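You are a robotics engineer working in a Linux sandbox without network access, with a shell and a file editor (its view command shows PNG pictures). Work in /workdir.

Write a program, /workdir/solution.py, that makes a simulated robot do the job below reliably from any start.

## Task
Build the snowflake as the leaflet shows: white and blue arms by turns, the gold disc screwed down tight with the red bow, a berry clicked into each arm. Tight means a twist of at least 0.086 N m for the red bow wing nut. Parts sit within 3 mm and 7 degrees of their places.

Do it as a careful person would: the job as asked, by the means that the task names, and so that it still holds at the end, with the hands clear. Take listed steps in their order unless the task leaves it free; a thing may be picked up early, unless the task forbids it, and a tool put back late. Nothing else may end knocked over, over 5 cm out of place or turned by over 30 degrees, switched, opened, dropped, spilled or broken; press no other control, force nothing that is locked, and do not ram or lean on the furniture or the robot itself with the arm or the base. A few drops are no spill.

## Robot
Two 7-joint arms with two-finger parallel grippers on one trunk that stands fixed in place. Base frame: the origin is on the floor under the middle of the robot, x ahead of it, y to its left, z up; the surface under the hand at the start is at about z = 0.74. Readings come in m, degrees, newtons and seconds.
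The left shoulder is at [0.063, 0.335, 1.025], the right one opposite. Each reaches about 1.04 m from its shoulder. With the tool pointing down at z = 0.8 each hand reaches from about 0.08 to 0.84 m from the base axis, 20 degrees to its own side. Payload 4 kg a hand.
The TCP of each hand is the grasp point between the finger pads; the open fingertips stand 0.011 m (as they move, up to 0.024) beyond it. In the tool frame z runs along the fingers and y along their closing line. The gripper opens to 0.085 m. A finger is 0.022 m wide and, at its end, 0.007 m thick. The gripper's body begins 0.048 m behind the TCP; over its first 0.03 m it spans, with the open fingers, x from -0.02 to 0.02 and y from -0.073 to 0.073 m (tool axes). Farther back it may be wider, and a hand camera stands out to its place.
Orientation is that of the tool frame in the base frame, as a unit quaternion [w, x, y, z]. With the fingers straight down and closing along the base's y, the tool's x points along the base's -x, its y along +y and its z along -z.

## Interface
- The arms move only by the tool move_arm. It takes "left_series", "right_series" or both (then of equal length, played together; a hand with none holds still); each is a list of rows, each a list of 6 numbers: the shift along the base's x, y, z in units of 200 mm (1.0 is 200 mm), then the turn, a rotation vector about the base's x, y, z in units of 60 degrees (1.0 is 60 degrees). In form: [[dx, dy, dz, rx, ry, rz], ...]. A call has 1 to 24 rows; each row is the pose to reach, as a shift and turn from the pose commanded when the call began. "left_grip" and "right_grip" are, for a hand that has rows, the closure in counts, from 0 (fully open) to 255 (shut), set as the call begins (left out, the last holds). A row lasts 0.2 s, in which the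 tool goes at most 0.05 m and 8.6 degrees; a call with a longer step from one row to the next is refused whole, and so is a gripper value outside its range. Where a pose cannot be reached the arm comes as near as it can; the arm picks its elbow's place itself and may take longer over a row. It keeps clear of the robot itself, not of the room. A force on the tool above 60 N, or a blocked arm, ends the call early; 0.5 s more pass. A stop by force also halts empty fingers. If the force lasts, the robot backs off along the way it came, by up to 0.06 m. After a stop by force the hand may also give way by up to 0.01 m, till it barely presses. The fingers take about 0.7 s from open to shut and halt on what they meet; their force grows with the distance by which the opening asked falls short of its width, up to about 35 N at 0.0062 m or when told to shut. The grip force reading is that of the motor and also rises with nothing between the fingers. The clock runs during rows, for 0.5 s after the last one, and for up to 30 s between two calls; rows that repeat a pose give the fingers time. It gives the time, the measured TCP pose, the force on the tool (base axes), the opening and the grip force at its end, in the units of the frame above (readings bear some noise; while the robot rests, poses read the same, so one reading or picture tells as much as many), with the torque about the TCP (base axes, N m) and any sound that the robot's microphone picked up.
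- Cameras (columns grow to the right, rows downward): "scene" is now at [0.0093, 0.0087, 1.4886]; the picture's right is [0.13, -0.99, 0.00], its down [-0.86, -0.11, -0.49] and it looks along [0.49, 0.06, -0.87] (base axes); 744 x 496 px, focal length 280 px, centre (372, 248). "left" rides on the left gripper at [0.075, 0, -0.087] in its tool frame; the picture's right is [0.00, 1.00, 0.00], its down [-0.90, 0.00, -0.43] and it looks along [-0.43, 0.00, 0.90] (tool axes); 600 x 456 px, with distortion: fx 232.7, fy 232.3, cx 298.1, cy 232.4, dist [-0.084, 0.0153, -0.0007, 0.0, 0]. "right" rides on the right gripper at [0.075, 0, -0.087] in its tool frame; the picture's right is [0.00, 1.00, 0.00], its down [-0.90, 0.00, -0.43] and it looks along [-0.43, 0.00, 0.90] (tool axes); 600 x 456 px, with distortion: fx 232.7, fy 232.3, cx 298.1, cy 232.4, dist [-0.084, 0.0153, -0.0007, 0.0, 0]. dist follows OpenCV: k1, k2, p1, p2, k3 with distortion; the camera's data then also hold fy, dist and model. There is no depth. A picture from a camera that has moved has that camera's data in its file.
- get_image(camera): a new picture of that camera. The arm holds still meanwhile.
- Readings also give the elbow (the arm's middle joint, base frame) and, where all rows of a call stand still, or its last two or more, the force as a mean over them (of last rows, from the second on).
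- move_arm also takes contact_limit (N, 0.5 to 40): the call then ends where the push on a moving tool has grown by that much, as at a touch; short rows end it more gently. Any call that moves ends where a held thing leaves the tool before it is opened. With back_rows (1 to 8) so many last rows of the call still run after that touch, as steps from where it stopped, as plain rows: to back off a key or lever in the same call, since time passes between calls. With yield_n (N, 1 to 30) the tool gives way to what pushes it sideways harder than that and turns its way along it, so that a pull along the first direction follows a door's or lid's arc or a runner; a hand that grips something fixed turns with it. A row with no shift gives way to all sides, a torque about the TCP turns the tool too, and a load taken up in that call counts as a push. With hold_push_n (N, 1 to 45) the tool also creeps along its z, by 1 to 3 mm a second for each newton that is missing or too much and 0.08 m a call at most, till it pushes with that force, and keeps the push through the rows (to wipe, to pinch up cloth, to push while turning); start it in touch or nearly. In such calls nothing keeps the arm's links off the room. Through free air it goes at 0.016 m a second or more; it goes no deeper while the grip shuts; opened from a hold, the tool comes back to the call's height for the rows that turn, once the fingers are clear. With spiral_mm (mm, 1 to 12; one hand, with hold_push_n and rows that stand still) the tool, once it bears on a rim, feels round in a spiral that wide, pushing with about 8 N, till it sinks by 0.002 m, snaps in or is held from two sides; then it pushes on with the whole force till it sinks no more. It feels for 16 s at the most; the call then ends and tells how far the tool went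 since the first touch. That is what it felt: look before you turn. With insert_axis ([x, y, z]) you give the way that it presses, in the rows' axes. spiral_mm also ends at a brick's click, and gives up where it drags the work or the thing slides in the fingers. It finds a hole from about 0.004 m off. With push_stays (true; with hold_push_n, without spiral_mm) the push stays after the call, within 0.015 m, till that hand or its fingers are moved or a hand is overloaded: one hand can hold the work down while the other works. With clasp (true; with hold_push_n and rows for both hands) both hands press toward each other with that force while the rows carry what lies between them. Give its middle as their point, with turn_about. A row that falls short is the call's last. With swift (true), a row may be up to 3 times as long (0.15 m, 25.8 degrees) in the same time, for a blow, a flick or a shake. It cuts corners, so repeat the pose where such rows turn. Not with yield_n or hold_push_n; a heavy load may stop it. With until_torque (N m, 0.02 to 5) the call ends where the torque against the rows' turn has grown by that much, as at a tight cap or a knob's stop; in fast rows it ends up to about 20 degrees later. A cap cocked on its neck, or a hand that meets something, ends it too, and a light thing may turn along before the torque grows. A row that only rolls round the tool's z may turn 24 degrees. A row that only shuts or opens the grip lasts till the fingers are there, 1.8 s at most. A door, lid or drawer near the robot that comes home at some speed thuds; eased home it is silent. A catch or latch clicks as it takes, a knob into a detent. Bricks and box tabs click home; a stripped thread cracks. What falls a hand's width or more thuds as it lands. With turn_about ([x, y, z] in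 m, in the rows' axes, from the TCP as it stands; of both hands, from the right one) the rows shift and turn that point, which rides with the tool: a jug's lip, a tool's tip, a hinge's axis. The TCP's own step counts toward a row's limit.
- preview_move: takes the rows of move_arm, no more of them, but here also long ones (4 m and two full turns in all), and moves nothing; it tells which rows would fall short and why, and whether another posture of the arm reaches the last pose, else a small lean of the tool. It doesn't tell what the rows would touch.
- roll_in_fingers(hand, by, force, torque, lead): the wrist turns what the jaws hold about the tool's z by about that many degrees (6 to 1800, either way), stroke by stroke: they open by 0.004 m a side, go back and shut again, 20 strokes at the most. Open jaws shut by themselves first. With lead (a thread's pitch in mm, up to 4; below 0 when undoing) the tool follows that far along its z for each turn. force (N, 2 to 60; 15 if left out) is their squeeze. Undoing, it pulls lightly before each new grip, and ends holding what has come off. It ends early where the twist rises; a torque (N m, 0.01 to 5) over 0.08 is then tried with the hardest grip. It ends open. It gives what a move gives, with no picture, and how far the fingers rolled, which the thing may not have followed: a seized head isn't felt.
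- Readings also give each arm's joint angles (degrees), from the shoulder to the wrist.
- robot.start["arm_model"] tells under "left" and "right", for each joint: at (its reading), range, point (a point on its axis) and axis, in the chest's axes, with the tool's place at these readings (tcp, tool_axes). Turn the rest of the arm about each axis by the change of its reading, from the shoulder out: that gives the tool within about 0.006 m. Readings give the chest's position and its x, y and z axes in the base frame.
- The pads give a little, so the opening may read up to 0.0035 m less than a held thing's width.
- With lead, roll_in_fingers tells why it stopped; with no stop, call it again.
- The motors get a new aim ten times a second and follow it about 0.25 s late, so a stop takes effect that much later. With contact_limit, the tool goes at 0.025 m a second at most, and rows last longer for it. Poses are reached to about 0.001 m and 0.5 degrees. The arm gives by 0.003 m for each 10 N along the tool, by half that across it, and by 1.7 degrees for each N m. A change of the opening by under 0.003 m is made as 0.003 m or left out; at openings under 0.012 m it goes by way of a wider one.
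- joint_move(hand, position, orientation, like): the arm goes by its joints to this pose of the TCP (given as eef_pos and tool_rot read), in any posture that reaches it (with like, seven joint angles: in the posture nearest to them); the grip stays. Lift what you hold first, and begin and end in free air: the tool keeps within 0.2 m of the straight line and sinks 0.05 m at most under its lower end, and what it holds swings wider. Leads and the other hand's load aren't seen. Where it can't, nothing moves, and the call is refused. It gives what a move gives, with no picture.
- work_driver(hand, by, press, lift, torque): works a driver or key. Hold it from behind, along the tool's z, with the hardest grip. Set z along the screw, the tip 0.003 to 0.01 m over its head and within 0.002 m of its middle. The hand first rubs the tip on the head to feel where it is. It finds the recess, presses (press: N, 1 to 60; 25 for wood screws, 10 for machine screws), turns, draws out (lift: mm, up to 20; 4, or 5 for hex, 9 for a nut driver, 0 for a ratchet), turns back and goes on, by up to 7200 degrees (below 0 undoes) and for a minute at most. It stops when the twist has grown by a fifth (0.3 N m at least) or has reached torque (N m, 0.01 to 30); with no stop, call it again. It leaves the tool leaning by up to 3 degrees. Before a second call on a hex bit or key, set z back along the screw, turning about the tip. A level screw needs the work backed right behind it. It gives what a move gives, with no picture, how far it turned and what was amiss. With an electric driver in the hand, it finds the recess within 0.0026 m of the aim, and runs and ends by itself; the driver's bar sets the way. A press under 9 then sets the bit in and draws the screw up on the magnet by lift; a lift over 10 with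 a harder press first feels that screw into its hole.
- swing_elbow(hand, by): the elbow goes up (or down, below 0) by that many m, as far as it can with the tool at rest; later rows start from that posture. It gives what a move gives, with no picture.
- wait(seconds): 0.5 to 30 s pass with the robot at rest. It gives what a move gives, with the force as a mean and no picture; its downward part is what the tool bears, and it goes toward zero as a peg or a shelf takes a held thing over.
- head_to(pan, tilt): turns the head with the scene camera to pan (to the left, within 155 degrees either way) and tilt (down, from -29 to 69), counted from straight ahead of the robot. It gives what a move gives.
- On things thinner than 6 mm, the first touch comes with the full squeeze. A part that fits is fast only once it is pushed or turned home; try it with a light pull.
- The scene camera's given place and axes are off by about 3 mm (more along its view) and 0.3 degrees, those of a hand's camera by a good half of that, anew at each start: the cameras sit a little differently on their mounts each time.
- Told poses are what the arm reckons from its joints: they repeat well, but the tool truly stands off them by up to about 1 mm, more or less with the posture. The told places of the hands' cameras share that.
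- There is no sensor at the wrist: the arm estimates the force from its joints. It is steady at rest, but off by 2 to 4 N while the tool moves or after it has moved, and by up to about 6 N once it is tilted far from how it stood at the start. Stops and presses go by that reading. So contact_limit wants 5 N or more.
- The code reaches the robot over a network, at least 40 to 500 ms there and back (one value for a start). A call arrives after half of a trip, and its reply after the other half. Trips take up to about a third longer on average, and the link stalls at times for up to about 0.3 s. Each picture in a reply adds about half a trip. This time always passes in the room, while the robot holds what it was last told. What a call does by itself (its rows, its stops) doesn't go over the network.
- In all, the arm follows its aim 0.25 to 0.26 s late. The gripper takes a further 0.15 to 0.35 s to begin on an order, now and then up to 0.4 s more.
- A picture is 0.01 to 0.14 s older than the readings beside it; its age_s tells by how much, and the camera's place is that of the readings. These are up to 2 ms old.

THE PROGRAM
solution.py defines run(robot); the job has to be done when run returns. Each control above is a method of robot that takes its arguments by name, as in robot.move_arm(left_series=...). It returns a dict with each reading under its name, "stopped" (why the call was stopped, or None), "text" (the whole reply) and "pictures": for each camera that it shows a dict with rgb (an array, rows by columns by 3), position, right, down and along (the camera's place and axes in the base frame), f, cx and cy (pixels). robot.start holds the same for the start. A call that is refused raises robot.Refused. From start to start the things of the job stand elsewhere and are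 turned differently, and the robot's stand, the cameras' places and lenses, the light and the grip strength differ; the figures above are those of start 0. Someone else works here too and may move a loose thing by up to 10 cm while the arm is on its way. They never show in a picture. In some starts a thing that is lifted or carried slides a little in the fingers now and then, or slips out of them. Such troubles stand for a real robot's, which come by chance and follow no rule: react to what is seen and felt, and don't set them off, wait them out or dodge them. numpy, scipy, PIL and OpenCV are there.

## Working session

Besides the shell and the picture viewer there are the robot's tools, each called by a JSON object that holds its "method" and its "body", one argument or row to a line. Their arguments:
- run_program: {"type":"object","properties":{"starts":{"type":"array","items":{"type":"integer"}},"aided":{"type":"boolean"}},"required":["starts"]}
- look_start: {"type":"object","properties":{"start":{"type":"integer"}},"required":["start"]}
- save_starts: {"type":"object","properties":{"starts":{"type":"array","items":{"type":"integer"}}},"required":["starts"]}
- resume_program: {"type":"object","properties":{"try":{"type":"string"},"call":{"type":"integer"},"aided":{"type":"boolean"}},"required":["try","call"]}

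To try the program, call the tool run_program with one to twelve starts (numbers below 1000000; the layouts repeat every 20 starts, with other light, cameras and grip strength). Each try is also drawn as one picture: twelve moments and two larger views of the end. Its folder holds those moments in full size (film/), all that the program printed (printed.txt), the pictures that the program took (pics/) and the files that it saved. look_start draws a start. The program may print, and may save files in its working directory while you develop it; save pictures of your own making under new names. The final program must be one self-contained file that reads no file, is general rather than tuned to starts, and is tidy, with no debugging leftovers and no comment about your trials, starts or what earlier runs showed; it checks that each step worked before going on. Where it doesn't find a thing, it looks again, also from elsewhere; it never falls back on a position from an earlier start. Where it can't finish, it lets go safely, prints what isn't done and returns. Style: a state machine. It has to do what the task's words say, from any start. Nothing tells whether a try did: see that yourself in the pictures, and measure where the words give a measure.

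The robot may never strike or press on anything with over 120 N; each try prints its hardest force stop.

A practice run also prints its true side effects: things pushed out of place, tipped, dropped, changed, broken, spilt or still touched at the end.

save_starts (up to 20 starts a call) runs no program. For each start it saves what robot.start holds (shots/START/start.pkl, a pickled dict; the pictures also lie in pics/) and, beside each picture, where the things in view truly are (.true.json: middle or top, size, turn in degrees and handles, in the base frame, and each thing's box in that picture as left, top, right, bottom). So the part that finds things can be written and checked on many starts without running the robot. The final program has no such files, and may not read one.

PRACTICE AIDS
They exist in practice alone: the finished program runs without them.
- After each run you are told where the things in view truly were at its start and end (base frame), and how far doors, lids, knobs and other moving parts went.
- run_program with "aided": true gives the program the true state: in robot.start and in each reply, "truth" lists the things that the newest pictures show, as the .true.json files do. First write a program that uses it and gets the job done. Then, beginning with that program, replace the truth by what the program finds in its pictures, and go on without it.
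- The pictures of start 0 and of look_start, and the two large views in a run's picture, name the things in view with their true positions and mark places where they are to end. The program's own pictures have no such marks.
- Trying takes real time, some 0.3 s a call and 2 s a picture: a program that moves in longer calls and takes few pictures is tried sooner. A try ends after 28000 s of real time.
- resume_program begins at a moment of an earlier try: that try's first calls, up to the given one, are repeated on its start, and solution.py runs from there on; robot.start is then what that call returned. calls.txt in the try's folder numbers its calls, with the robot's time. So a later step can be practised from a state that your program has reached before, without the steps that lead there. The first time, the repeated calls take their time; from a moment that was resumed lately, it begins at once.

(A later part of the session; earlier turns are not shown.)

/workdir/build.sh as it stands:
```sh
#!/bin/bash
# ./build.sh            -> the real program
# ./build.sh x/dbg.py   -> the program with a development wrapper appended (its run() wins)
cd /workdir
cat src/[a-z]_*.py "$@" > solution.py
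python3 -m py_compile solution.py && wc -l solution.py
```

View /workdir/o.png

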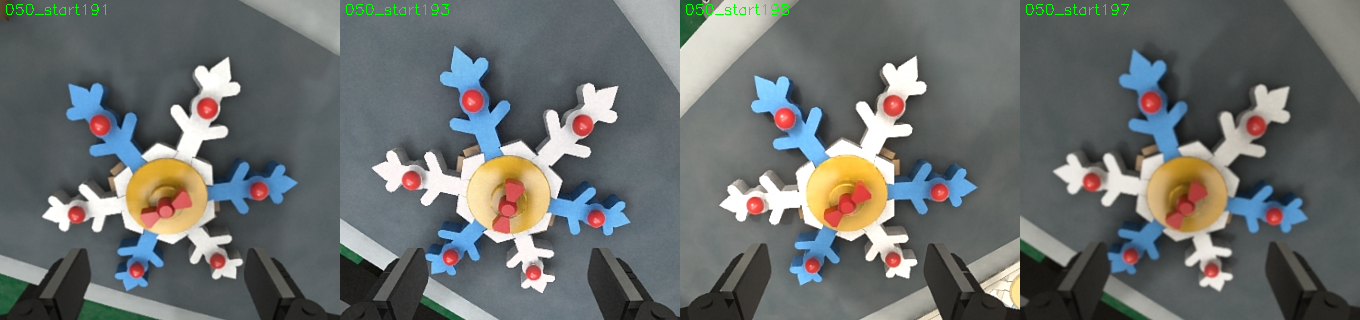

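```bash
cd /workdir && cat src/b_view.py src/c_shape.py
```

```text
# ---------------------------------------------------------------- pictures

class View:
    """A picture with its camera. A hand's camera has its mount in the tool frame and the opening."""

    def __init__(self, picture, mount=None, gap=0.085):
        self.rgb = picture["rgb"].astype(np.float32)
        self.eye = np.array(picture["position"], float)
        axes = np.array([picture["right"], picture["down"], picture["along"]], float).T
        self.axes = Rotation.from_matrix(axes).as_matrix()
        self.pose = shift(*self.eye)
        self.pose[:3, :3] = self.axes
        self.focal = np.array([picture["f"], picture.get("fy", picture["f"])])
        self.centre = np.array([picture["cx"], picture["cy"]])
        self.dist = np.array(picture.get("dist", np.zeros(5)), float)
        self.channels = {}
        self.fingers = np.zeros(self.rgb.shape[:2], np.uint8)
        if mount is not None:
            self.tool = self.pose @ inverse(mount)
            self.fingers = self.cover([apply(self.tool, piece) for piece in finger_pieces(gap)])

    def within(self, frame):
        """The same picture, with its camera given in another frame."""
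        view = copy(self)
        view.pose = inverse(frame) @ self.pose
        view.eye, view.axes = view.pose[:3, 3], view.pose[:3, :3]
        return view

    def project(self, points):
        q = (np.asarray(points) - self.eye) @ self.axes
        depth = np.maximum(q[..., 2], 1e-3)
        x, y = q[..., 0] / depth, q[..., 1] / depth
        r = np.minimum(x * x + y * y, 6.0)
        k1, k2, p1, p2, k3 = self.dist
        g = 1 + r * (k1 + r * (k2 + r * k3))
        u = x * g + 2 * p1 * x * y + p2 * (r + 2 * x * x)
        v = y * g + p1 * (r + 2 * y * y) + 2 * p2 * x * y
        return np.stack([u, v], -1) * self.focal + self.centre

    def ray(self, pixel):
        seen = (np.asarray(pixel, float) - self.centre) / self.focal
        xy = seen.copy()
        for _ in range(12):
            point = self.eye + self.axes @ np.r_[xy, 1.0]
            xy += seen - (self.project(point) - self.centre) / self.focal
        return unit(self.axes @ np.r_[xy, 1.0])

    def on_level(self, pixel, z):
        ray = self.ray(pixel)
        return self.eye + ray * (z - self.eye[2]) / min(ray[2], -0.05)

    def cover(self, pieces, grow=2):
        """The mask of the pixels that these convex pieces cover."""
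        mask = np.zeros(self.rgb.shape[:2], np.uint8)
        for piece in pieces:
            piece = piece[unit(piece - self.eye) @ self.axes[:, 2] > 0.15]
            if len(piece):
                cv2.fillConvexPoly(mask, cv2.convexHull(np.round(self.project(piece)).astype(np.int32)), 1)
        return cv2.dilate(mask, np.ones((2 * grow + 1, 2 * grow + 1), np.uint8))

    def shows(self, pixels, hidden=None, border=4):
        """Which of these pixels lie in the picture and outside the mask hidden."""
        height, width = self.fingers.shape
        u, v = np.round(np.clip(pixels, -9, 9999)).astype(int).T
        inside = (u >= border) & (u < width - border) & (v >= border) & (v < height - border)
        mask = self.fingers if hidden is None else hidden
        return (inside & (mask[v.clip(0, height - 1), u.clip(0, width - 1)] == 0)).T

    def channel(self, mix):
        """The picture as one slightly smoothed channel, mixed from red, green and blue."""
        if mix not in self.channels:
            self.channels[mix] = cv2.GaussianBlur(self.rgb @ np.float32(mix), (0, 0), 0.6)
        return self.channels[mix]


def sample(image, pixels):
    return map_coordinates(image, [pixels[..., 1], pixels[..., 0]], order=1, mode="nearest")


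# ---------------------------------------------------------------- the hand's shape

def fingertip(gap):
    """How far the fingertips stand beyond the TCP at this opening."""
    return np.interp(gap, np.array([0, 18, 28, 38, 52, 69, 85]) * MM,
                     np.array([24.1, 24.0, 23.6, 22.8, 20.6, 16.6, 11.0]) * MM)


def finger_pieces(gap):
    """The fingers and the palm as convex pieces in the tool frame; the two pads come first."""
    y, tip = gap / 2 / MM, fingertip(gap) / MM
    knuckle = np.interp(gap, [0, 0.018, 0.052, 0.085], [62, 66, 71, 74])
    side = [box(-11, 11, y, y + 7.5, tip - 38, tip),
            box(-11, 11, y + 7, y + 13, tip - 40, tip - 6),
            np.vstack([box(-14, 14, y + 1, y + 28, tip - 52, tip - 41),
                       box(-14, 14, knuckle - 14, knuckle, -85, -65)]),
            np.vstack([box(-19.5, 19.5, y, y + 13, tip - 50, tip - 38),
                       box(-19.5, 19.5, 7, 20, -80, -68)])]
    pieces = [piece * [1, sign, 1] for piece in side for sign in (1, -1)]
    return [piece * MM for piece in pieces + [box(-18, 18, -32, 32, -100, -47)]]


WRIST_PIECES = [piece * MM for piece in (
    np.vstack([ring(39, -100), ring(39, -160)]),
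    np.vstack([ring(42, -160), ring(48, -330)]),
    box(35, 102, -20, 20, -128, -82),
    box(-58, -30, -21, 21, -121, -82),
    box(35, 90, -47, 47, -174, -132))]
WRIST_CLOUD = surface(WRIST_PIECES, 16 * MM)


@lru_cache(maxsize=None)
def finger_cloud(millimetres):
    pieces = finger_pieces(millimetres * MM)
    return np.vstack([surface(pieces[:4], 3.5 * MM), surface(pieces[4:], 10 * MM)])


def hand_cloud(*gaps):
    """Points all over the hand, with the fingers at each of these openings."""
    return np.vstack([WRIST_CLOUD] + [finger_cloud(round(gap / MM)) for gap in gaps])


# ---------------------------------------------------------------- the parts' shapes

# Colour mixes that are high on a part and fall across its edge.
WHITE = (0.34, 0.33, 0.33)
BLUE = (-0.7, 0.0, 1.0)
GOLD = (0.6, 0.4, -1.0)
RED = (1.0, -1.25, 0.25)
PINK = (0.4, -1.4, 1.0)
WOOD = (0.2, 0.8, -0.9)
DARK = (-0.34, -0.33, -0.33)
ANY = None          # a step in any colour, either way


@dataclass
class Edges:
    """Points on a part's edges, with the way along the edge and the way out of the part."""
    points: np.ndarray
    along: np.ndarray
    outward: np.ndarray
    mix: tuple

    def where(self, keep):
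        return Edges(self.points[keep], self.along[keep], self.outward[keep], self.mix)


def outline_edges(outline, z, mix, step=1.2 * MM):
    """The edges of a level face whose outline runs counter-clockwise."""
    points, along = [], []
    for a, b in zip(outline, np.roll(outline, -1, 0)):
        length = np.linalg.norm(b - a)
        count = int((length - 1.2 * MM) / step) + 1
        for s in length / 2 + (np.arange(count) - (count - 1) / 2) * step:
            points.append([*(a + (b - a) * s / length), z])
            along.append([*(b - a) / length, 0.0])
    return Edges(np.array(points), np.array(along), np.cross(along, UP), mix)


def circle_edges(radius, z, mix, count, hole=False, x=0.0):
    radial = ring(1.0, 0.0, count)
    return Edges(radial * radius + [x, 0, z], np.cross(UP, radial), -radial if hole else radial, mix)


def outline_seen_from(eye, pieces, mix, step=0.9 * MM):
    """The edges along which a union of convex pieces stands out, as seen from eye."""
    way = unit(np.vstack(pieces).mean(0) - eye)
    right = unit(np.cross(way, np.eye(3)[np.argmin(abs(way))]))
    axes = np.array([right, np.cross(way, right)]).T

    def picture(points):
        return ((points - eye) @ axes / ((points - eye) @ way)[:, None] * 1000).astype(np.float32)

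    corners = [piece[cv2.convexHull(picture(piece), returnPoints=False)[:, 0]] for piece in pieces]
    points, along, outward = [], [], []
    for k, hull in enumerate(corners):
        sides = np.roll(hull, -1, 0) - hull
        counts = np.maximum(np.round(np.linalg.norm(sides, axis=1) / step), 1).astype(int)
        side = np.repeat(np.arange(len(hull)), counts)
        share = np.concatenate([(np.arange(n) + 0.5) / n for n in counts])
        mine = hull[side] + sides[side] * share[:, None]
        normal = unit(np.cross(sides[side], mine - eye))
        normal *= np.sign(np.sum(normal * (mine - hull.mean(0)), 1))[:, None]
        keep = np.ones(len(mine), bool)
        probe = picture(mine + normal * 0.8 * MM)
        for other in corners[:k] + corners[k + 1:]:
            a = picture(other)
            e, d = np.roll(a, -1, 0) - a, probe[:, None] - a
            cross = e[:, 0] * d[..., 1] - e[:, 1] * d[..., 0]
            keep &= ~((cross >= 0).all(1) | (cross <= 0).all(1))
        points.append(mine[keep])
        along.append(unit(sides[side])[keep])
        outward.append(normal[keep])
    return Edges(np.vstack(points), np.vstack(along), np.vstack(outward), mix)


def mirrored(half):
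    """A whole outline in metres from its left half in mm, listed from tail to tip."""
    half = np.array(half, float)
    return np.vstack([half * [1, -1], half[half[:, 1] > 0][::-1]]) * MM


class Shape:
    """A part's edges to find it by and its convex pieces, in its own frame."""
    fixed_edges = ()
    pieces = ()

    def edges(self, eye):
        return self.fixed_edges


class ArmShape(Shape):
    """x runs to the tip; the origin lies on the top face between the long branches' ends."""
    OUTLINE = mirrored([
        (-44.2, 10.55), (-26.9, 6.0), (-26.9, 8), (-12.1, 8), (-3.5, 22.9), (0, 24.35), (3.3, 22.95),
        (4.85, 18.9), (-1.45, 8), (2.8, 8.1), (6.15, 10.4), (10.7, 11.15), (15, 10.2), (17.9, 8.05),
        (22.6, 8.05), (27.8, 17.05), (31.2, 18.35), (34.45, 16.95), (36, 13.1), (33.1, 8), (35.8, 8.3),
        (48.4, 0)])

    def __init__(self, mix, squash=1.0):
        self.mix = mix
        outline = self.OUTLINE * [1, squash]
        hole = circle_edges(2.9 * MM, 0, mix, 16, hole=True, x=ARM_HOLE)
        hole.points[:, 1] *= squash
        self.fixed_edges = [outline_edges(outline, 0, mix), hole]
        count = len(outline)
        spans = [[0, 1], [2, 3, 14, 20, 21], [9, 10, 11, 12, 13]]
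        groups = [span + [count - 1 - i for i in span] for span in spans]
        for branch in ([3, 4, 5, 6, 7, 8], [14, 15, 16, 17, 18, 19]):
            groups += [branch, [count - 1 - i for i in branch]]
        self.pieces = [prism(outline[group], -ARM_THICK + (4 * MM if k == 0 else 0), 0)
                       for k, group in enumerate(groups)]


class HubShape(Shape):
    """The origin lies on the top face at the stud; x runs through a slot."""

    def __init__(self):
        sector = np.array([(42, -6.55, 0), (24.4, -11.25, 0), (24.4, 11.25, 0), (42, 6.55, 0),
                           (42, 24.25, 0)]) * MM
        self.outline = np.vstack([apply(turn("z", 60 * k), sector) for k in range(6)])[:, :2]
        self.fixed_edges = [outline_edges(self.outline, 0, WHITE)]
        self.pieces = [prism(self.outline[4::5], -HUB_TOP, 0),
                       np.vstack([ring(3 * MM, 0, 8), ring(3 * MM, STUD_TOP - HUB_TOP, 8)])]

    def rim(self):
        """The hub with only its outer edges, which stay in sight when its slots are filled."""
        edges = self.fixed_edges[0]
        radial = np.sum(edges.points * edges.outward, 1)
        shape = Shape()
        shape.fixed_edges = [edges.where((radial > 41 * MM) & (np.linalg.norm(edges.points, axis=1) > 43.2 * MM))]
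        shape.pieces = self.pieces
        return shape


class DiscShape(Shape):
    """The origin lies in the middle of the underside."""

    def __init__(self):
        self.pieces = [np.vstack([ring(DISC_RADIUS, 0, 72), ring(DISC_RADIUS, 3 * MM, 72)]),
                       np.vstack([ring(BOSS_WIDTH / 2, 3 * MM), ring(BOSS_WIDTH / 2, DISC_HEIGHT)])]
        self.hole = circle_edges(3.2 * MM, DISC_HEIGHT, GOLD, 24, hole=True)

    def edges(self, eye):
        return [outline_seen_from(eye, self.pieces, GOLD, 3 * MM), self.hole]


class BowShape(Shape):
    """The origin lies at the mouth of the thread, z along the thread and x along the wings."""

    def __init__(self):
        wing = np.array([(6, -2.7), (19.1, -7.3), (20.7, -5.2), (20.7, 5.2), (19.1, 7.3), (6, 2.7)]) * MM
        knot = np.vstack([ring(7.2 * MM, 0), ring(7.2 * MM, 11 * MM), ring(5.3 * MM, BOW_HEIGHT)])
        self.pieces = [knot] + [prism(wing * sign, 0, 12.5 * MM) for sign in (1, -1)]

    def edges(self, eye):
        return [outline_seen_from(eye, self.pieces, RED)]


class BerryShape(Shape):
    """The origin lies in the middle of the ball, and the stem runs along -z."""

    def __init__(self):
        lifts = np.radians(np.arange(-75, 90, 30))
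        ball = np.vstack([ring(BALL_RADIUS * np.cos(a), BALL_RADIUS * np.sin(a), 12) for a in lifts])
        self.stem = np.vstack([ring(STEM_RADIUS, -BERRY_SEAT, 16), ring(STEM_RADIUS, 1.4 * MM - STEM_TIP, 16),
                               ring(STEM_RADIUS - 1.1 * MM, -STEM_TIP, 16)])
        self.pieces = [ball, self.stem]
        sides = np.repeat([[0, 1.0, 0], [0, -1.0, 0]], 5, 0)
        depths = np.tile(np.linspace(10.5 * MM, STEM_TIP - 1.5 * MM, 5), 2)
        self.flanks = Edges(sides * STEM_RADIUS - np.outer(depths, UP), np.tile(UP, (10, 1)), sides, WOOD)

    def edges(self, eye):
        way, distance = unit(eye), np.linalg.norm(eye)
        radial = apply(turn_onto(UP, way + 1e-6), ring(1.0, 0.0, 48))
        lean = BALL_RADIUS / distance
        outward = radial * np.sqrt(1 - lean ** 2) + way * lean
        ball = Edges(outward * BALL_RADIUS, np.cross(way, radial), outward, RED)
        stem = outline_seen_from(eye, [self.stem], WOOD, 0.6 * MM)
        sight = unit(stem.points - eye)
        off_ball = np.linalg.norm(np.cross(sight, eye), axis=1) > BALL_RADIUS + 0.8 * MM
        return [ball.where(outward[:, 2] > -0.55), stem.where(off_ball & (stem.points[:, 2] < -9.5 * MM))]


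class BoardShape(Shape):
    """The work board with its berry rack; the origin lies on the top face under the hub."""

    def __init__(self):
        self.fixed_edges = [outline_edges(rectangle(*BOARD_BOX), 0, DARK, 12 * MM)]
        self.pieces = [box(*BOARD_BOX, -BOARD_THICK, 0), box(*RACK_BOX, 0, RACK_TOP)]


class LeafletShape(Shape):
    """A card that leans back on a stand with open sides; the origin lies in the middle of its foot, x to its back."""

    def __init__(self):
        depth, width, height = LEAFLET_SIZE
        foot, run = shift(-depth / 2, 0, 5 * MM), [LEAFLET_LEAN, height - 5 * MM]
        corners = rectangle(0, np.hypot(*run), -width / 2, width / 2)
        face, lean = outline_edges(corners, 0, WHITE, 10 * MM), turn("y", -heading(run))
        self.fixed_edges = [Edges(apply(foot @ lean, face.points), apply(lean, face.along),
                                  apply(lean, face.outward), WHITE)]
        self.card = apply(foot @ lean, prism(corners, -2 * MM, 0))
        steps = apply(foot, np.outer(np.linspace(0, 1, 25) ** 1.5, [run[0], 0, run[1]]))
        self.pieces = [box(low[0], depth / 2, -width / 2, width / 2, 0, high[2]) for low, high in zip(steps, steps[1:])]


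class AnyColour(Shape):
    """A shape whose colour is not to be relied on, as in the hand's shadow or in a glare."""

    def __init__(self, shape):
        self.shape = shape

    def edges(self, eye):
        return [replace(edges, mix=ANY) for edges in self.shape.edges(eye)]


ARMS = {"white": ArmShape(WHITE), "blue": ArmShape(BLUE)}
HUB, DISC, BOW, BERRY = HubShape(), DiscShape(), BowShape(), BerryShape()
BOARD, LEAFLET = BoardShape(), LeafletShape()
SHAPES = {**ARMS, "disc": DISC, "bow": BOW, "berry": BERRY}
CLOUDS = {kind: surface(shape.pieces, 4 * MM) for kind, shape in SHAPES.items()}


# ---------------------------------------------------------------- fitting a shape to pictures

@dataclass
class Fit:
    pose: np.ndarray
    match: float        # the share of the edge points in sight that have an edge right at them
    seen: float         # the share of the edge points that are in sight
    matches: list       # match for each group of edges

    def good(self, match=0.6, seen=0.3):
        return self.match >= match and self.seen >= seen


def search_edges(view, edges, pose, reach, hidden):
    """Looks across each projected edge point for the three strongest steps in colour.

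    Returns how the points move across their edges with the pose, and the steps' offsets in pixels.
    """
    points = apply(pose, edges.points)
    pixels = view.project(points)
    shown = view.shows(pixels, hidden) if len(points) else np.zeros(0, bool)
    points, pixels = points[shown], pixels[shown]
    slope = np.stack([view.project(points + step) - pixels for step in np.eye(3) * 1e-5], -1) / 1e-5
    along = unit(np.einsum("nij,nj->ni", slope, edges.along[shown] @ pose[:3, :3].T))
    outward = np.einsum("nij,nj->ni", slope, edges.outward[shown] @ pose[:3, :3].T)
    across = along[:, ::-1] * [1, -1]
    across *= np.sign(np.sum(across * outward, 1))[:, None]
    steps = np.arange(-reach - 1.25, reach + 1.3, 0.25)
    lines = pixels[:, None] + steps[:, None] * across[:, None]
    mixes = [edges.mix] if edges.mix else [(0.6, 0, 0), (0, 0.6, 0), (0, 0, 0.6)]
    profiles = np.array([sum(sample(view.channel(mix), lines + k * along[:, None]) for k in (-0.7, 0, 0.7)) / 3
                         for mix in mixes])
    falls, steps = profiles[..., :-8] - profiles[..., 8:], steps[4:-4]
    fall = falls[0] if edges.mix else np.linalg.norm(falls, axis=0)
    before, here, after = fall[:, :-2], fall[:, 1:-1], fall[:, 2:]
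    peak = (here >= before) & (here > after) & (here > 7) & (here > 0.3 * fall.max(1, keepdims=True, initial=0))
    exact = steps[1:-1] + 0.125 * (before - after) / np.minimum(before - 2 * here + after, -1e-6)
    best = np.argsort(-here * peak, axis=1)[:, :3]
    offsets = np.take_along_axis(np.where(peak, exact, 1e3), best, 1)
    pull = np.einsum("ni,nij->nj", across, slope)
    jacobian = np.c_[pull * MM, np.cross(points - pose[:3, 3], pull) * np.pi / 180, np.ones(len(points))]
    return jacobian, offsets


def fit(views, shape, start, slack, reaches=(6, 4, 2.5, 1.5), hidden=None, prior=None):
    """Moves a shape from the pose start till its edges lie on those of the pictures.

    slack tells how far the pose may lie from prior (start, if there is none): in mm along the
    base axes and in degrees about them. hidden holds a mask for each view, else the fingers hide.
    """
    pose, bloom = start.copy(), 0.0
    prior = start if prior is None else prior
    stiffness = 1 / np.r_[slack, 0.15] ** 2
    hidden = hidden or [None] * len(views)
    for reach in reaches:
        found, total = [], 0
        for view, mask in zip(views, hidden):
            for edges in shape.edges(apply(inverse(pose), view.eye)):
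                found.append(search_edges(view, edges, pose, reach, mask))
                total += len(edges.points)
        jacobian, offsets = (np.vstack(part) for part in zip(*found))
        if len(offsets) < 8:
            return Fit(pose, 0.0, 0.0, [0.0] * len(found))
        gone = np.r_[(pose - prior)[:3, 3] / MM, turn_between(prior, pose), 0.0]
        step = np.r_[np.zeros(6), bloom]
        for width in np.geomspace(reach * 0.6, max(reach * 0.2, 0.35), 6):
            misses = offsets - (jacobian @ step)[:, None]
            miss = misses[np.arange(len(misses)), abs(misses).argmin(1)]
            weight = (abs(miss) < 100) / (1 + (miss / width) ** 2) ** 2 / max(width, 0.6) ** 2
            normal = jacobian.T @ (jacobian * weight[:, None]) + np.diag(stiffness)
            step += np.linalg.solve(normal, jacobian.T @ (weight * miss) - stiffness * (gone + step))
        pose = placed(spin(step[3:6]) @ pose, pose[:3, 3] + step[:3] * MM)
        bloom = step[6]
    hit = abs(offsets - (jacobian @ step)[:, None]).min(1) < 0.7
    count = len(found) // len(views)
    group = np.repeat(np.arange(len(found)) % count, [len(part[1]) for part in found])
    matches = np.bincount(group, hit, count) / np.maximum(np.bincount(group, minlength=count), 1)
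    return Fit(pose, float(hit.mean()), len(hit) / total, list(matches))


def best_fit(views, shape, starts, slack, **options):
    fits = [fit(views, shape, start, slack, **options) for start in starts]
    return max(fits, key=lambda f: f.match * np.sqrt(f.seen))
```

```bash
cd /workdir && cat src/d_find.py; ./build.sh; python3 -m pyflakes solution.py 2>&1 | head; grep -n "print(\|open(\|pickle\|truth\|TODO" solution.py
```

```text
# ---------------------------------------------------------------- finding things

NEAR = 0.24         # a picture from nearer than this shows a part well enough to grip it


def contrast(view, edges, poses, pixels=1.2):
    """For each pose, how clearly the picture falls across these edges, from -1 to 1."""
    poses = np.asarray(poses)
    width = pixels * np.linalg.norm(poses[0, :3, 3] - view.eye) / view.focal[0]
    inner, outer = (sample(view.channel(edges.mix), view.project(
        (edges.points + side * width * edges.outward) @ poses[:, :3, :3].transpose(0, 2, 1)
        + poses[:, None, :3, 3])) for side in (-1, 1))
    return np.mean((inner - outer) / (abs(inner - outer) + 15), axis=1)


class TopView:
    """What a picture shows of one level, as if seen from straight above."""
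    CELL = 2.8 * MM

    def __init__(self, view, level, limits, hidden):
        self.view = view
        x, y = np.meshgrid(np.arange(*limits[:2], self.CELL), np.arange(*limits[2:], self.CELL), indexing="ij")
        points = np.stack([x, y, np.full_like(x, level)], -1)
        pixels = view.project(points)
        shown = view.shows(pixels, hidden) & (unit(points - view.eye)[..., 2] < -0.5)
        left, top, width, height = cv2.boundingRect(shown.astype(np.uint8))
        part = np.s_[top:top + max(height, 8), left:left + max(width, 8)]
        self.points, self.pixels, self.shown = points[part], pixels[part].astype(np.float32), shown[part]

    def covers(self, point):
        return bool(np.any(np.linalg.norm(self.points[self.shown] - point, axis=1) < 5 * MM))

    def spot(self, edges, yaws, least, spacing, most):
        """Where an outline shows best: up to most poses, at least spacing apart, the clearest first."""
        image = cv2.remap(self.view.channel(edges.mix), self.pixels, None, cv2.INTER_LINEAR)
        slope = np.stack(np.gradient(cv2.GaussianBlur(image, (0, 0), 0.8)))
        slope *= self.shown / (np.hypot(*slope) + 4)
        half = int(np.linalg.norm(edges.points[:, :2], axis=1).max() / self.CELL) + 2
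        scores = []
        for yaw in yaws:
            cells = np.round(apply(turn("z", yaw), edges.points)[:, :2] / self.CELL).astype(int) + half
            stencil = np.zeros((2 * half + 1, 2 * half + 1, 2), np.float32)
            np.add.at(stencil, tuple(cells.T), -apply(turn("z", yaw), edges.outward)[:, :2] / len(cells))
            scores.append(sum(cv2.filter2D(slope[k], -1, stencil[..., k], borderType=cv2.BORDER_CONSTANT)
                              for k in (0, 1)))
        score, yaw = np.max(scores, 0), np.array(yaws)[np.argmax(scores, 0)]
        found = []
        while score.max() > least and len(found) < most:
            cell = np.unravel_index(score.argmax(), score.shape)
            found.append(flat(*self.points[cell], yaw[cell]))
            cv2.circle(score, (int(cell[1]), int(cell[0])), int(spacing / self.CELL), 0, -1)
        return found


def find_board(view):
    """The poses of the board and the hub in a wide picture; None if they are not there."""
    level = TABLE_Z + BOARD_THICK
    top = TopView(view, level + HUB_TOP, (0.15, 0.9, -0.5, 0.5), None)
    for guess in top.spot(HUB.fixed_edges[0], range(-28, 32, 4), 0.25, 0.05, 4):
        hub = fit([view], HUB, guess, (8, 8, 0.1, 0.1, 0.1, 5), reaches=(2.5, 1.5))
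        starts = [flat(*hub.pose[:2, 3], level, heading(hub.pose[:3, 0]) + yaw) for yaw in (-5, -2.5, 0, 2.5, 5)]
        board = best_fit([view], BOARD, starts, (5, 5, 0.1, 0.1, 0.1, 3))
        if board.good(0.45, 0.4):
            return board.pose, placed(board.pose, hub.pose[:3, 3])
    return None


def find_leaflet(view, board):
    """The leaflet's pose behind the board; None if it is not there."""
    poses = [board @ flat(x, y, -BOARD_THICK, yaw) for x in np.arange(0.22, 0.45, 0.012)
             for y in np.arange(-0.3, 0.3, 0.012) for yaw in range(-30, 31, 3)]
    scores = contrast(view, LEAFLET.fixed_edges[0], poses, 2.5)
    slack = (15, 15, 8, 0.3, 0.3, 4)
    rough = best_fit([view], LEAFLET, [poses[i] for i in np.argsort(-scores)[:10]], slack).pose
    near = [rough @ shift(x * MM, y * MM) for x in range(-9, 10, 3) for y in range(-9, 10, 3)]
    leaflet = best_fit([view], LEAFLET, near, slack, reaches=(2, 1.5))
    upright = flat(*leaflet.pose[:2, 3], TABLE_Z, heading(leaflet.pose[:3, 0]))
    return upright if leaflet.good(0.55, 0.5) else None


def colour_at(view, points):
    pixels = view.project(points)
    return np.array([np.median(sample(view.rgb[..., k], pixels)) for k in range(3)])


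def lying(position, azimuth, dip=0.0):
    """The pose of a berry whose stem points to that azimuth and dips by that angle."""
    return flat(*position, azimuth + 180) @ turn("y", 90 - dip)


def standing_berry(views, seat, hidden=None):
    """Fits a berry that stands in a hole, at its seat or above it. Only its ball counts for the match."""
    fits = [fit(views, BERRY, shift(*seat + UP * z * MM), (0.5, 0.5, 3, 0.01, 0.01, 0.01), (3, 2, 1.5), hidden)
            for z in (0, 3, 6, 9)]
    return max((replace(berry, match=berry.matches[0]) for berry in fits), key=lambda berry: berry.match)


def shows_stem(view, poses):
    """Whether a hand's picture shows wood where a berry in one of these poses has its stem.

    The grey of the fingers tells the colour of the light.
    """
    grey, stem = view.rgb[view.fingers > 0].mean(0), np.outer([14, 15.5, 17], -UP * MM)
    red, green, blue = np.array([colour_at(view, apply(pose, stem)) * grey.mean() / grey + 4 for pose in poses]).T
    return bool(np.any((red > 0.85 * green) & (green > 1.17 * blue)))


def tilt_of(pose):
    return angle_between(pose[:3, 2], UP)


@dataclass(eq=False)
class Thing:
    kind: str
    pose: np.ndarray
    distance: float = 0.0       # from the camera that measured it
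    troubles: int = 0
    layings: int = 0
    fast: bool = False          # of a built-in bow or berry: it is screwed tight or clicked home

    @property
    def position(self):
        return self.pose[:3, 3]

    @property
    def pieces(self):
        return [apply(self.pose, piece) for piece in SHAPES[self.kind].pieces]

    def same_as(self, other):
        near = 11 * MM if self.kind == "berry" else 22 * MM
        return self.kind == other.kind and apart(self.position, other.position) < near


class Finder:
    """Finds the loose parts in a picture. With a second one from another side, it is sure of heights and tilts."""
    HEIGHTS = {"white": ARM_THICK, "blue": ARM_THICK, "disc": 0.0}      # of their origins over what they lie on

    def __init__(self, bench, views, hidden):
        self.bench, self.views, self.hidden = bench, views, hidden
        self.view = views[0]

    @cached_property
    def top(self):
        x, y, z = self.bench.board[:3, 3]
        return TopView(self.view, z + 12 * MM, (x - 0.24, x + 0.42, y - 0.68, y + 0.68), self.hidden[0])

    def all(self):
        things = []
        for kind, pose in self.arms() + self.discs() + self.red_things():
            thing = Thing(kind, pose, np.linalg.norm(pose[:3, 3] - self.view.eye))
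            if not any(thing.same_as(other) for other in things):
                things.append(thing)
        return things

    def again(self, thing):
        """Fits a thing whose pose is roughly known."""
        yaw = heading(thing.pose[:3, 0])
        if thing.kind == "berry":
            return self.berry(self.view.project(thing.position))
        if thing.kind == "bow":
            return self.bow(apply(thing.pose, [0, 0, BOW_HEIGHT / 2]), yaw)
        return self.resting(thing.kind, [flat(*thing.position, yaw), thing.pose], self.HEIGHTS[thing.kind])

    def resting(self, kind, guesses, height):
        """Fits a part whose origin is height over one of the levels round about. Near a step it may also lean."""
        pixel, spin_slack = self.view.project(guesses[0][:3, 3]), 0.01 if kind == "disc" else 8.0
        levels = self.bench.levels(guesses[0][:3, 3], 25 * MM if kind == "bow" else 50 * MM)
        starts = [placed(guess, self.view.on_level(pixel, level + height)) for guess in guesses for level in levels]
        options = dict(hidden=self.hidden, reaches=(6, 4, 3, 2, 1.5))
        level = best_fit(self.views, SHAPES[kind], starts[:len(levels)], (5, 5, 0.4, 0.7, 0.7, spin_slack), **options)
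        if len(levels) == 1 and len(self.views) == 1:
            return level
        leaning = best_fit(self.views, SHAPES[kind], starts, (5, 5, 4, 10, 10, spin_slack), **options)
        return leaning if leaning.match > level.match + 0.04 else level

    def arms(self):
        found = []
        for kind, shape in ARMS.items():
            for guess in self.top.spot(shape.fixed_edges[0], range(0, 360, 8), 0.33, 30 * MM, 8):
                red, _, blue = colour_at(self.view, apply(guess, np.outer([-30, -20, -10, 0, 20, 30], [MM, 0, 0])))
                if (blue - red > 0.2 * (blue + red)) == (kind == "blue"):
                    arm = self.resting(kind, [guess], ARM_THICK)
                    if arm.good(0.55, 0.6):
                        found.append((arm.match, kind, arm.pose))
        return [(kind, pose) for match, kind, pose in found if not any(
            better > match and apart(pose[:3, 3], other[:3, 3]) < 22 * MM for better, _, other in found)]

    def discs(self):
        guesses = self.top.spot(circle_edges(DISC_RADIUS, 0, GOLD, 60), [0], 0.4, 50 * MM, 2)
        fits = [self.resting("disc", [guess], 0.0) for guess in guesses]
        return [("disc", disc.pose) for disc in fits if disc.good(0.5, 0.5)][:1]

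    def red_things(self):
        view, level = self.view, self.top.points[0, 0, 2]
        red, glare = view.channel(RED), view.channel(PINK)
        mask = (red > 22) & ((red > 0.4 * view.channel(WHITE)) | (glare > 12)) & (self.hidden[0] == 0)
        count, labels = cv2.connectedComponents(mask.astype(np.uint8))
        found = []
        for label in range(1, count):
            pixels = np.argwhere(labels == label)[:, ::-1]
            middle = view.on_level(pixels.mean(0), level)
            radius = BALL_RADIUS * view.focal[0] / ((middle - view.eye) @ view.axes[:, 2])
            balls = len(pixels) / (np.pi * radius ** 2) * (unit(middle - view.eye) @ view.axes[:, 2])
            if not 0.35 < balls < 7 or not self.top.covers(middle):
                continue
            if balls > 1.6:
                spread = np.cov(np.array([view.on_level(p, level)[:2] for p in pixels[::len(pixels) // 60 + 1]]).T)
                bow = self.bow(middle, heading(np.linalg.eigh(spread)[1][:, 1]))
                if bow.good(0.55, 0.6):
                    found.append(("bow", bow.pose))
                    pixels = pixels[view.shows(pixels, view.cover(Thing("bow", bow.pose).pieces))]
            found += [("berry", berry.pose) for berry in map(self.berry, self.ball_centres(pixels, radius))
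                      if berry.good(0.5, 0.5)]
        return found

    def ball_centres(self, pixels, radius):
        """The middles of the round patches of that radius that make up a blob."""
        mask = np.zeros_like(self.hidden[0])
        mask[pixels[:, 1], pixels[:, 0]] = 1
        depth = cv2.GaussianBlur(cv2.distanceTransform(mask, cv2.DIST_L2, 5), (0, 0), radius / 5)
        centres = []
        while depth.max() > 0.45 * radius:
            centres.append(cv2.minMaxLoc(depth)[3])
            cv2.circle(depth, centres[-1], int(1.6 * radius), 0, -1)
        return centres

    def bow(self, middle, yaw):
        """The bow on its foot, on a side or on its head."""
        fits = []
        for roll, handicap in ((0, 0.0), (90, 0.03), (-90, 0.03), (180, 0.06)):
            pose = flat(*middle, yaw) @ turn("x", roll) @ shift(z=-BOW_HEIGHT / 2)
            bow = self.resting("bow", [pose], pose[2, 3] - middle[2] + BOW_HEIGHT / 2)
            fits.append((bow.match - handicap, bow))
        return max(fits, key=lambda option: option[0])[1]

    def berry(self, pixel):
        """A berry that stands in the rack or in an arm, or lies or stands on one of the levels round about.

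        At an arm's hole it counts as lying only if its stem is to be seen. The match is that of its ball.
        """
        view, bench, fits = self.view, self.bench, []
        options = dict(reaches=(3, 2, 1.5), hidden=self.hidden)
        in_rack = view.on_level(pixel, bench.board[2, 3] + RACK_TOP + BERRY_SEAT)
        if bench.over_rack(in_rack):
            berry = fit(self.views, BERRY, shift(*in_rack), (3, 3, 0.3, 0.01, 0.01, 0.01), **options)
            fits.append((berry.matches[0] + 0.7, berry))
        for level in bench.levels(in_rack, 20 * MM):
            ball = view.on_level(pixel, level + STEM_TIP)
            if level in bench.levels(ball, 1 * MM):
                berry = fit(self.views, BERRY, shift(*ball), (3, 3, 0.4, 0.01, 0.01, 0.01), **options)
                fits.append((berry.matches[0] + 0.5, berry))
            ball = view.on_level(pixel, level + BALL_RADIUS)
            for dip, handicap in ((0, 0.0), (RESTING_DIP, 0.0), (-35, 0.25)) * (level in bench.levels(ball, 3 * MM)):
                poses = [lying(ball, azimuth, dip) for azimuth in range(0, 360, 8)]
                scores = np.mean([contrast(each, BERRY.flanks, poses) for each in self.views], 0)
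                berry = fit(self.views, BERRY, poses[scores.argmax()], (3, 3, 0.4, 2, 2, 10), **options)
                fits.append((sum(berry.matches) + 0.2 * scores.max() - handicap, berry))
        for seat in bench.berry_seats().values():
            if apart(view.on_level(pixel, seat[2] + 4 * MM), seat) < 8 * MM:
                fits = [(score, berry) for score, berry in fits
                        if tilt_of(berry.pose) < 30 or any(shows_stem(each, [berry.pose]) for each in self.views)]
                berry = standing_berry(self.views, seat, self.hidden)
                fits.append((berry.match + 0.7, berry))
        best = max(fits, key=lambda option: option[0], default=(0, Fit(np.eye(4), 0, 0, [0, 0])))[1]
        return replace(best, match=best.matches[0])
2308 solution.py
python3.13: No module named pyflakes
2036:                print(f"{state.name.lower()}: {setback}")
2058:            print("The work board with the hub is not to be seen.")
2304:        print("Not done: " + "; ".join(undone) + "." if undone else "The snowflake is built.")
```

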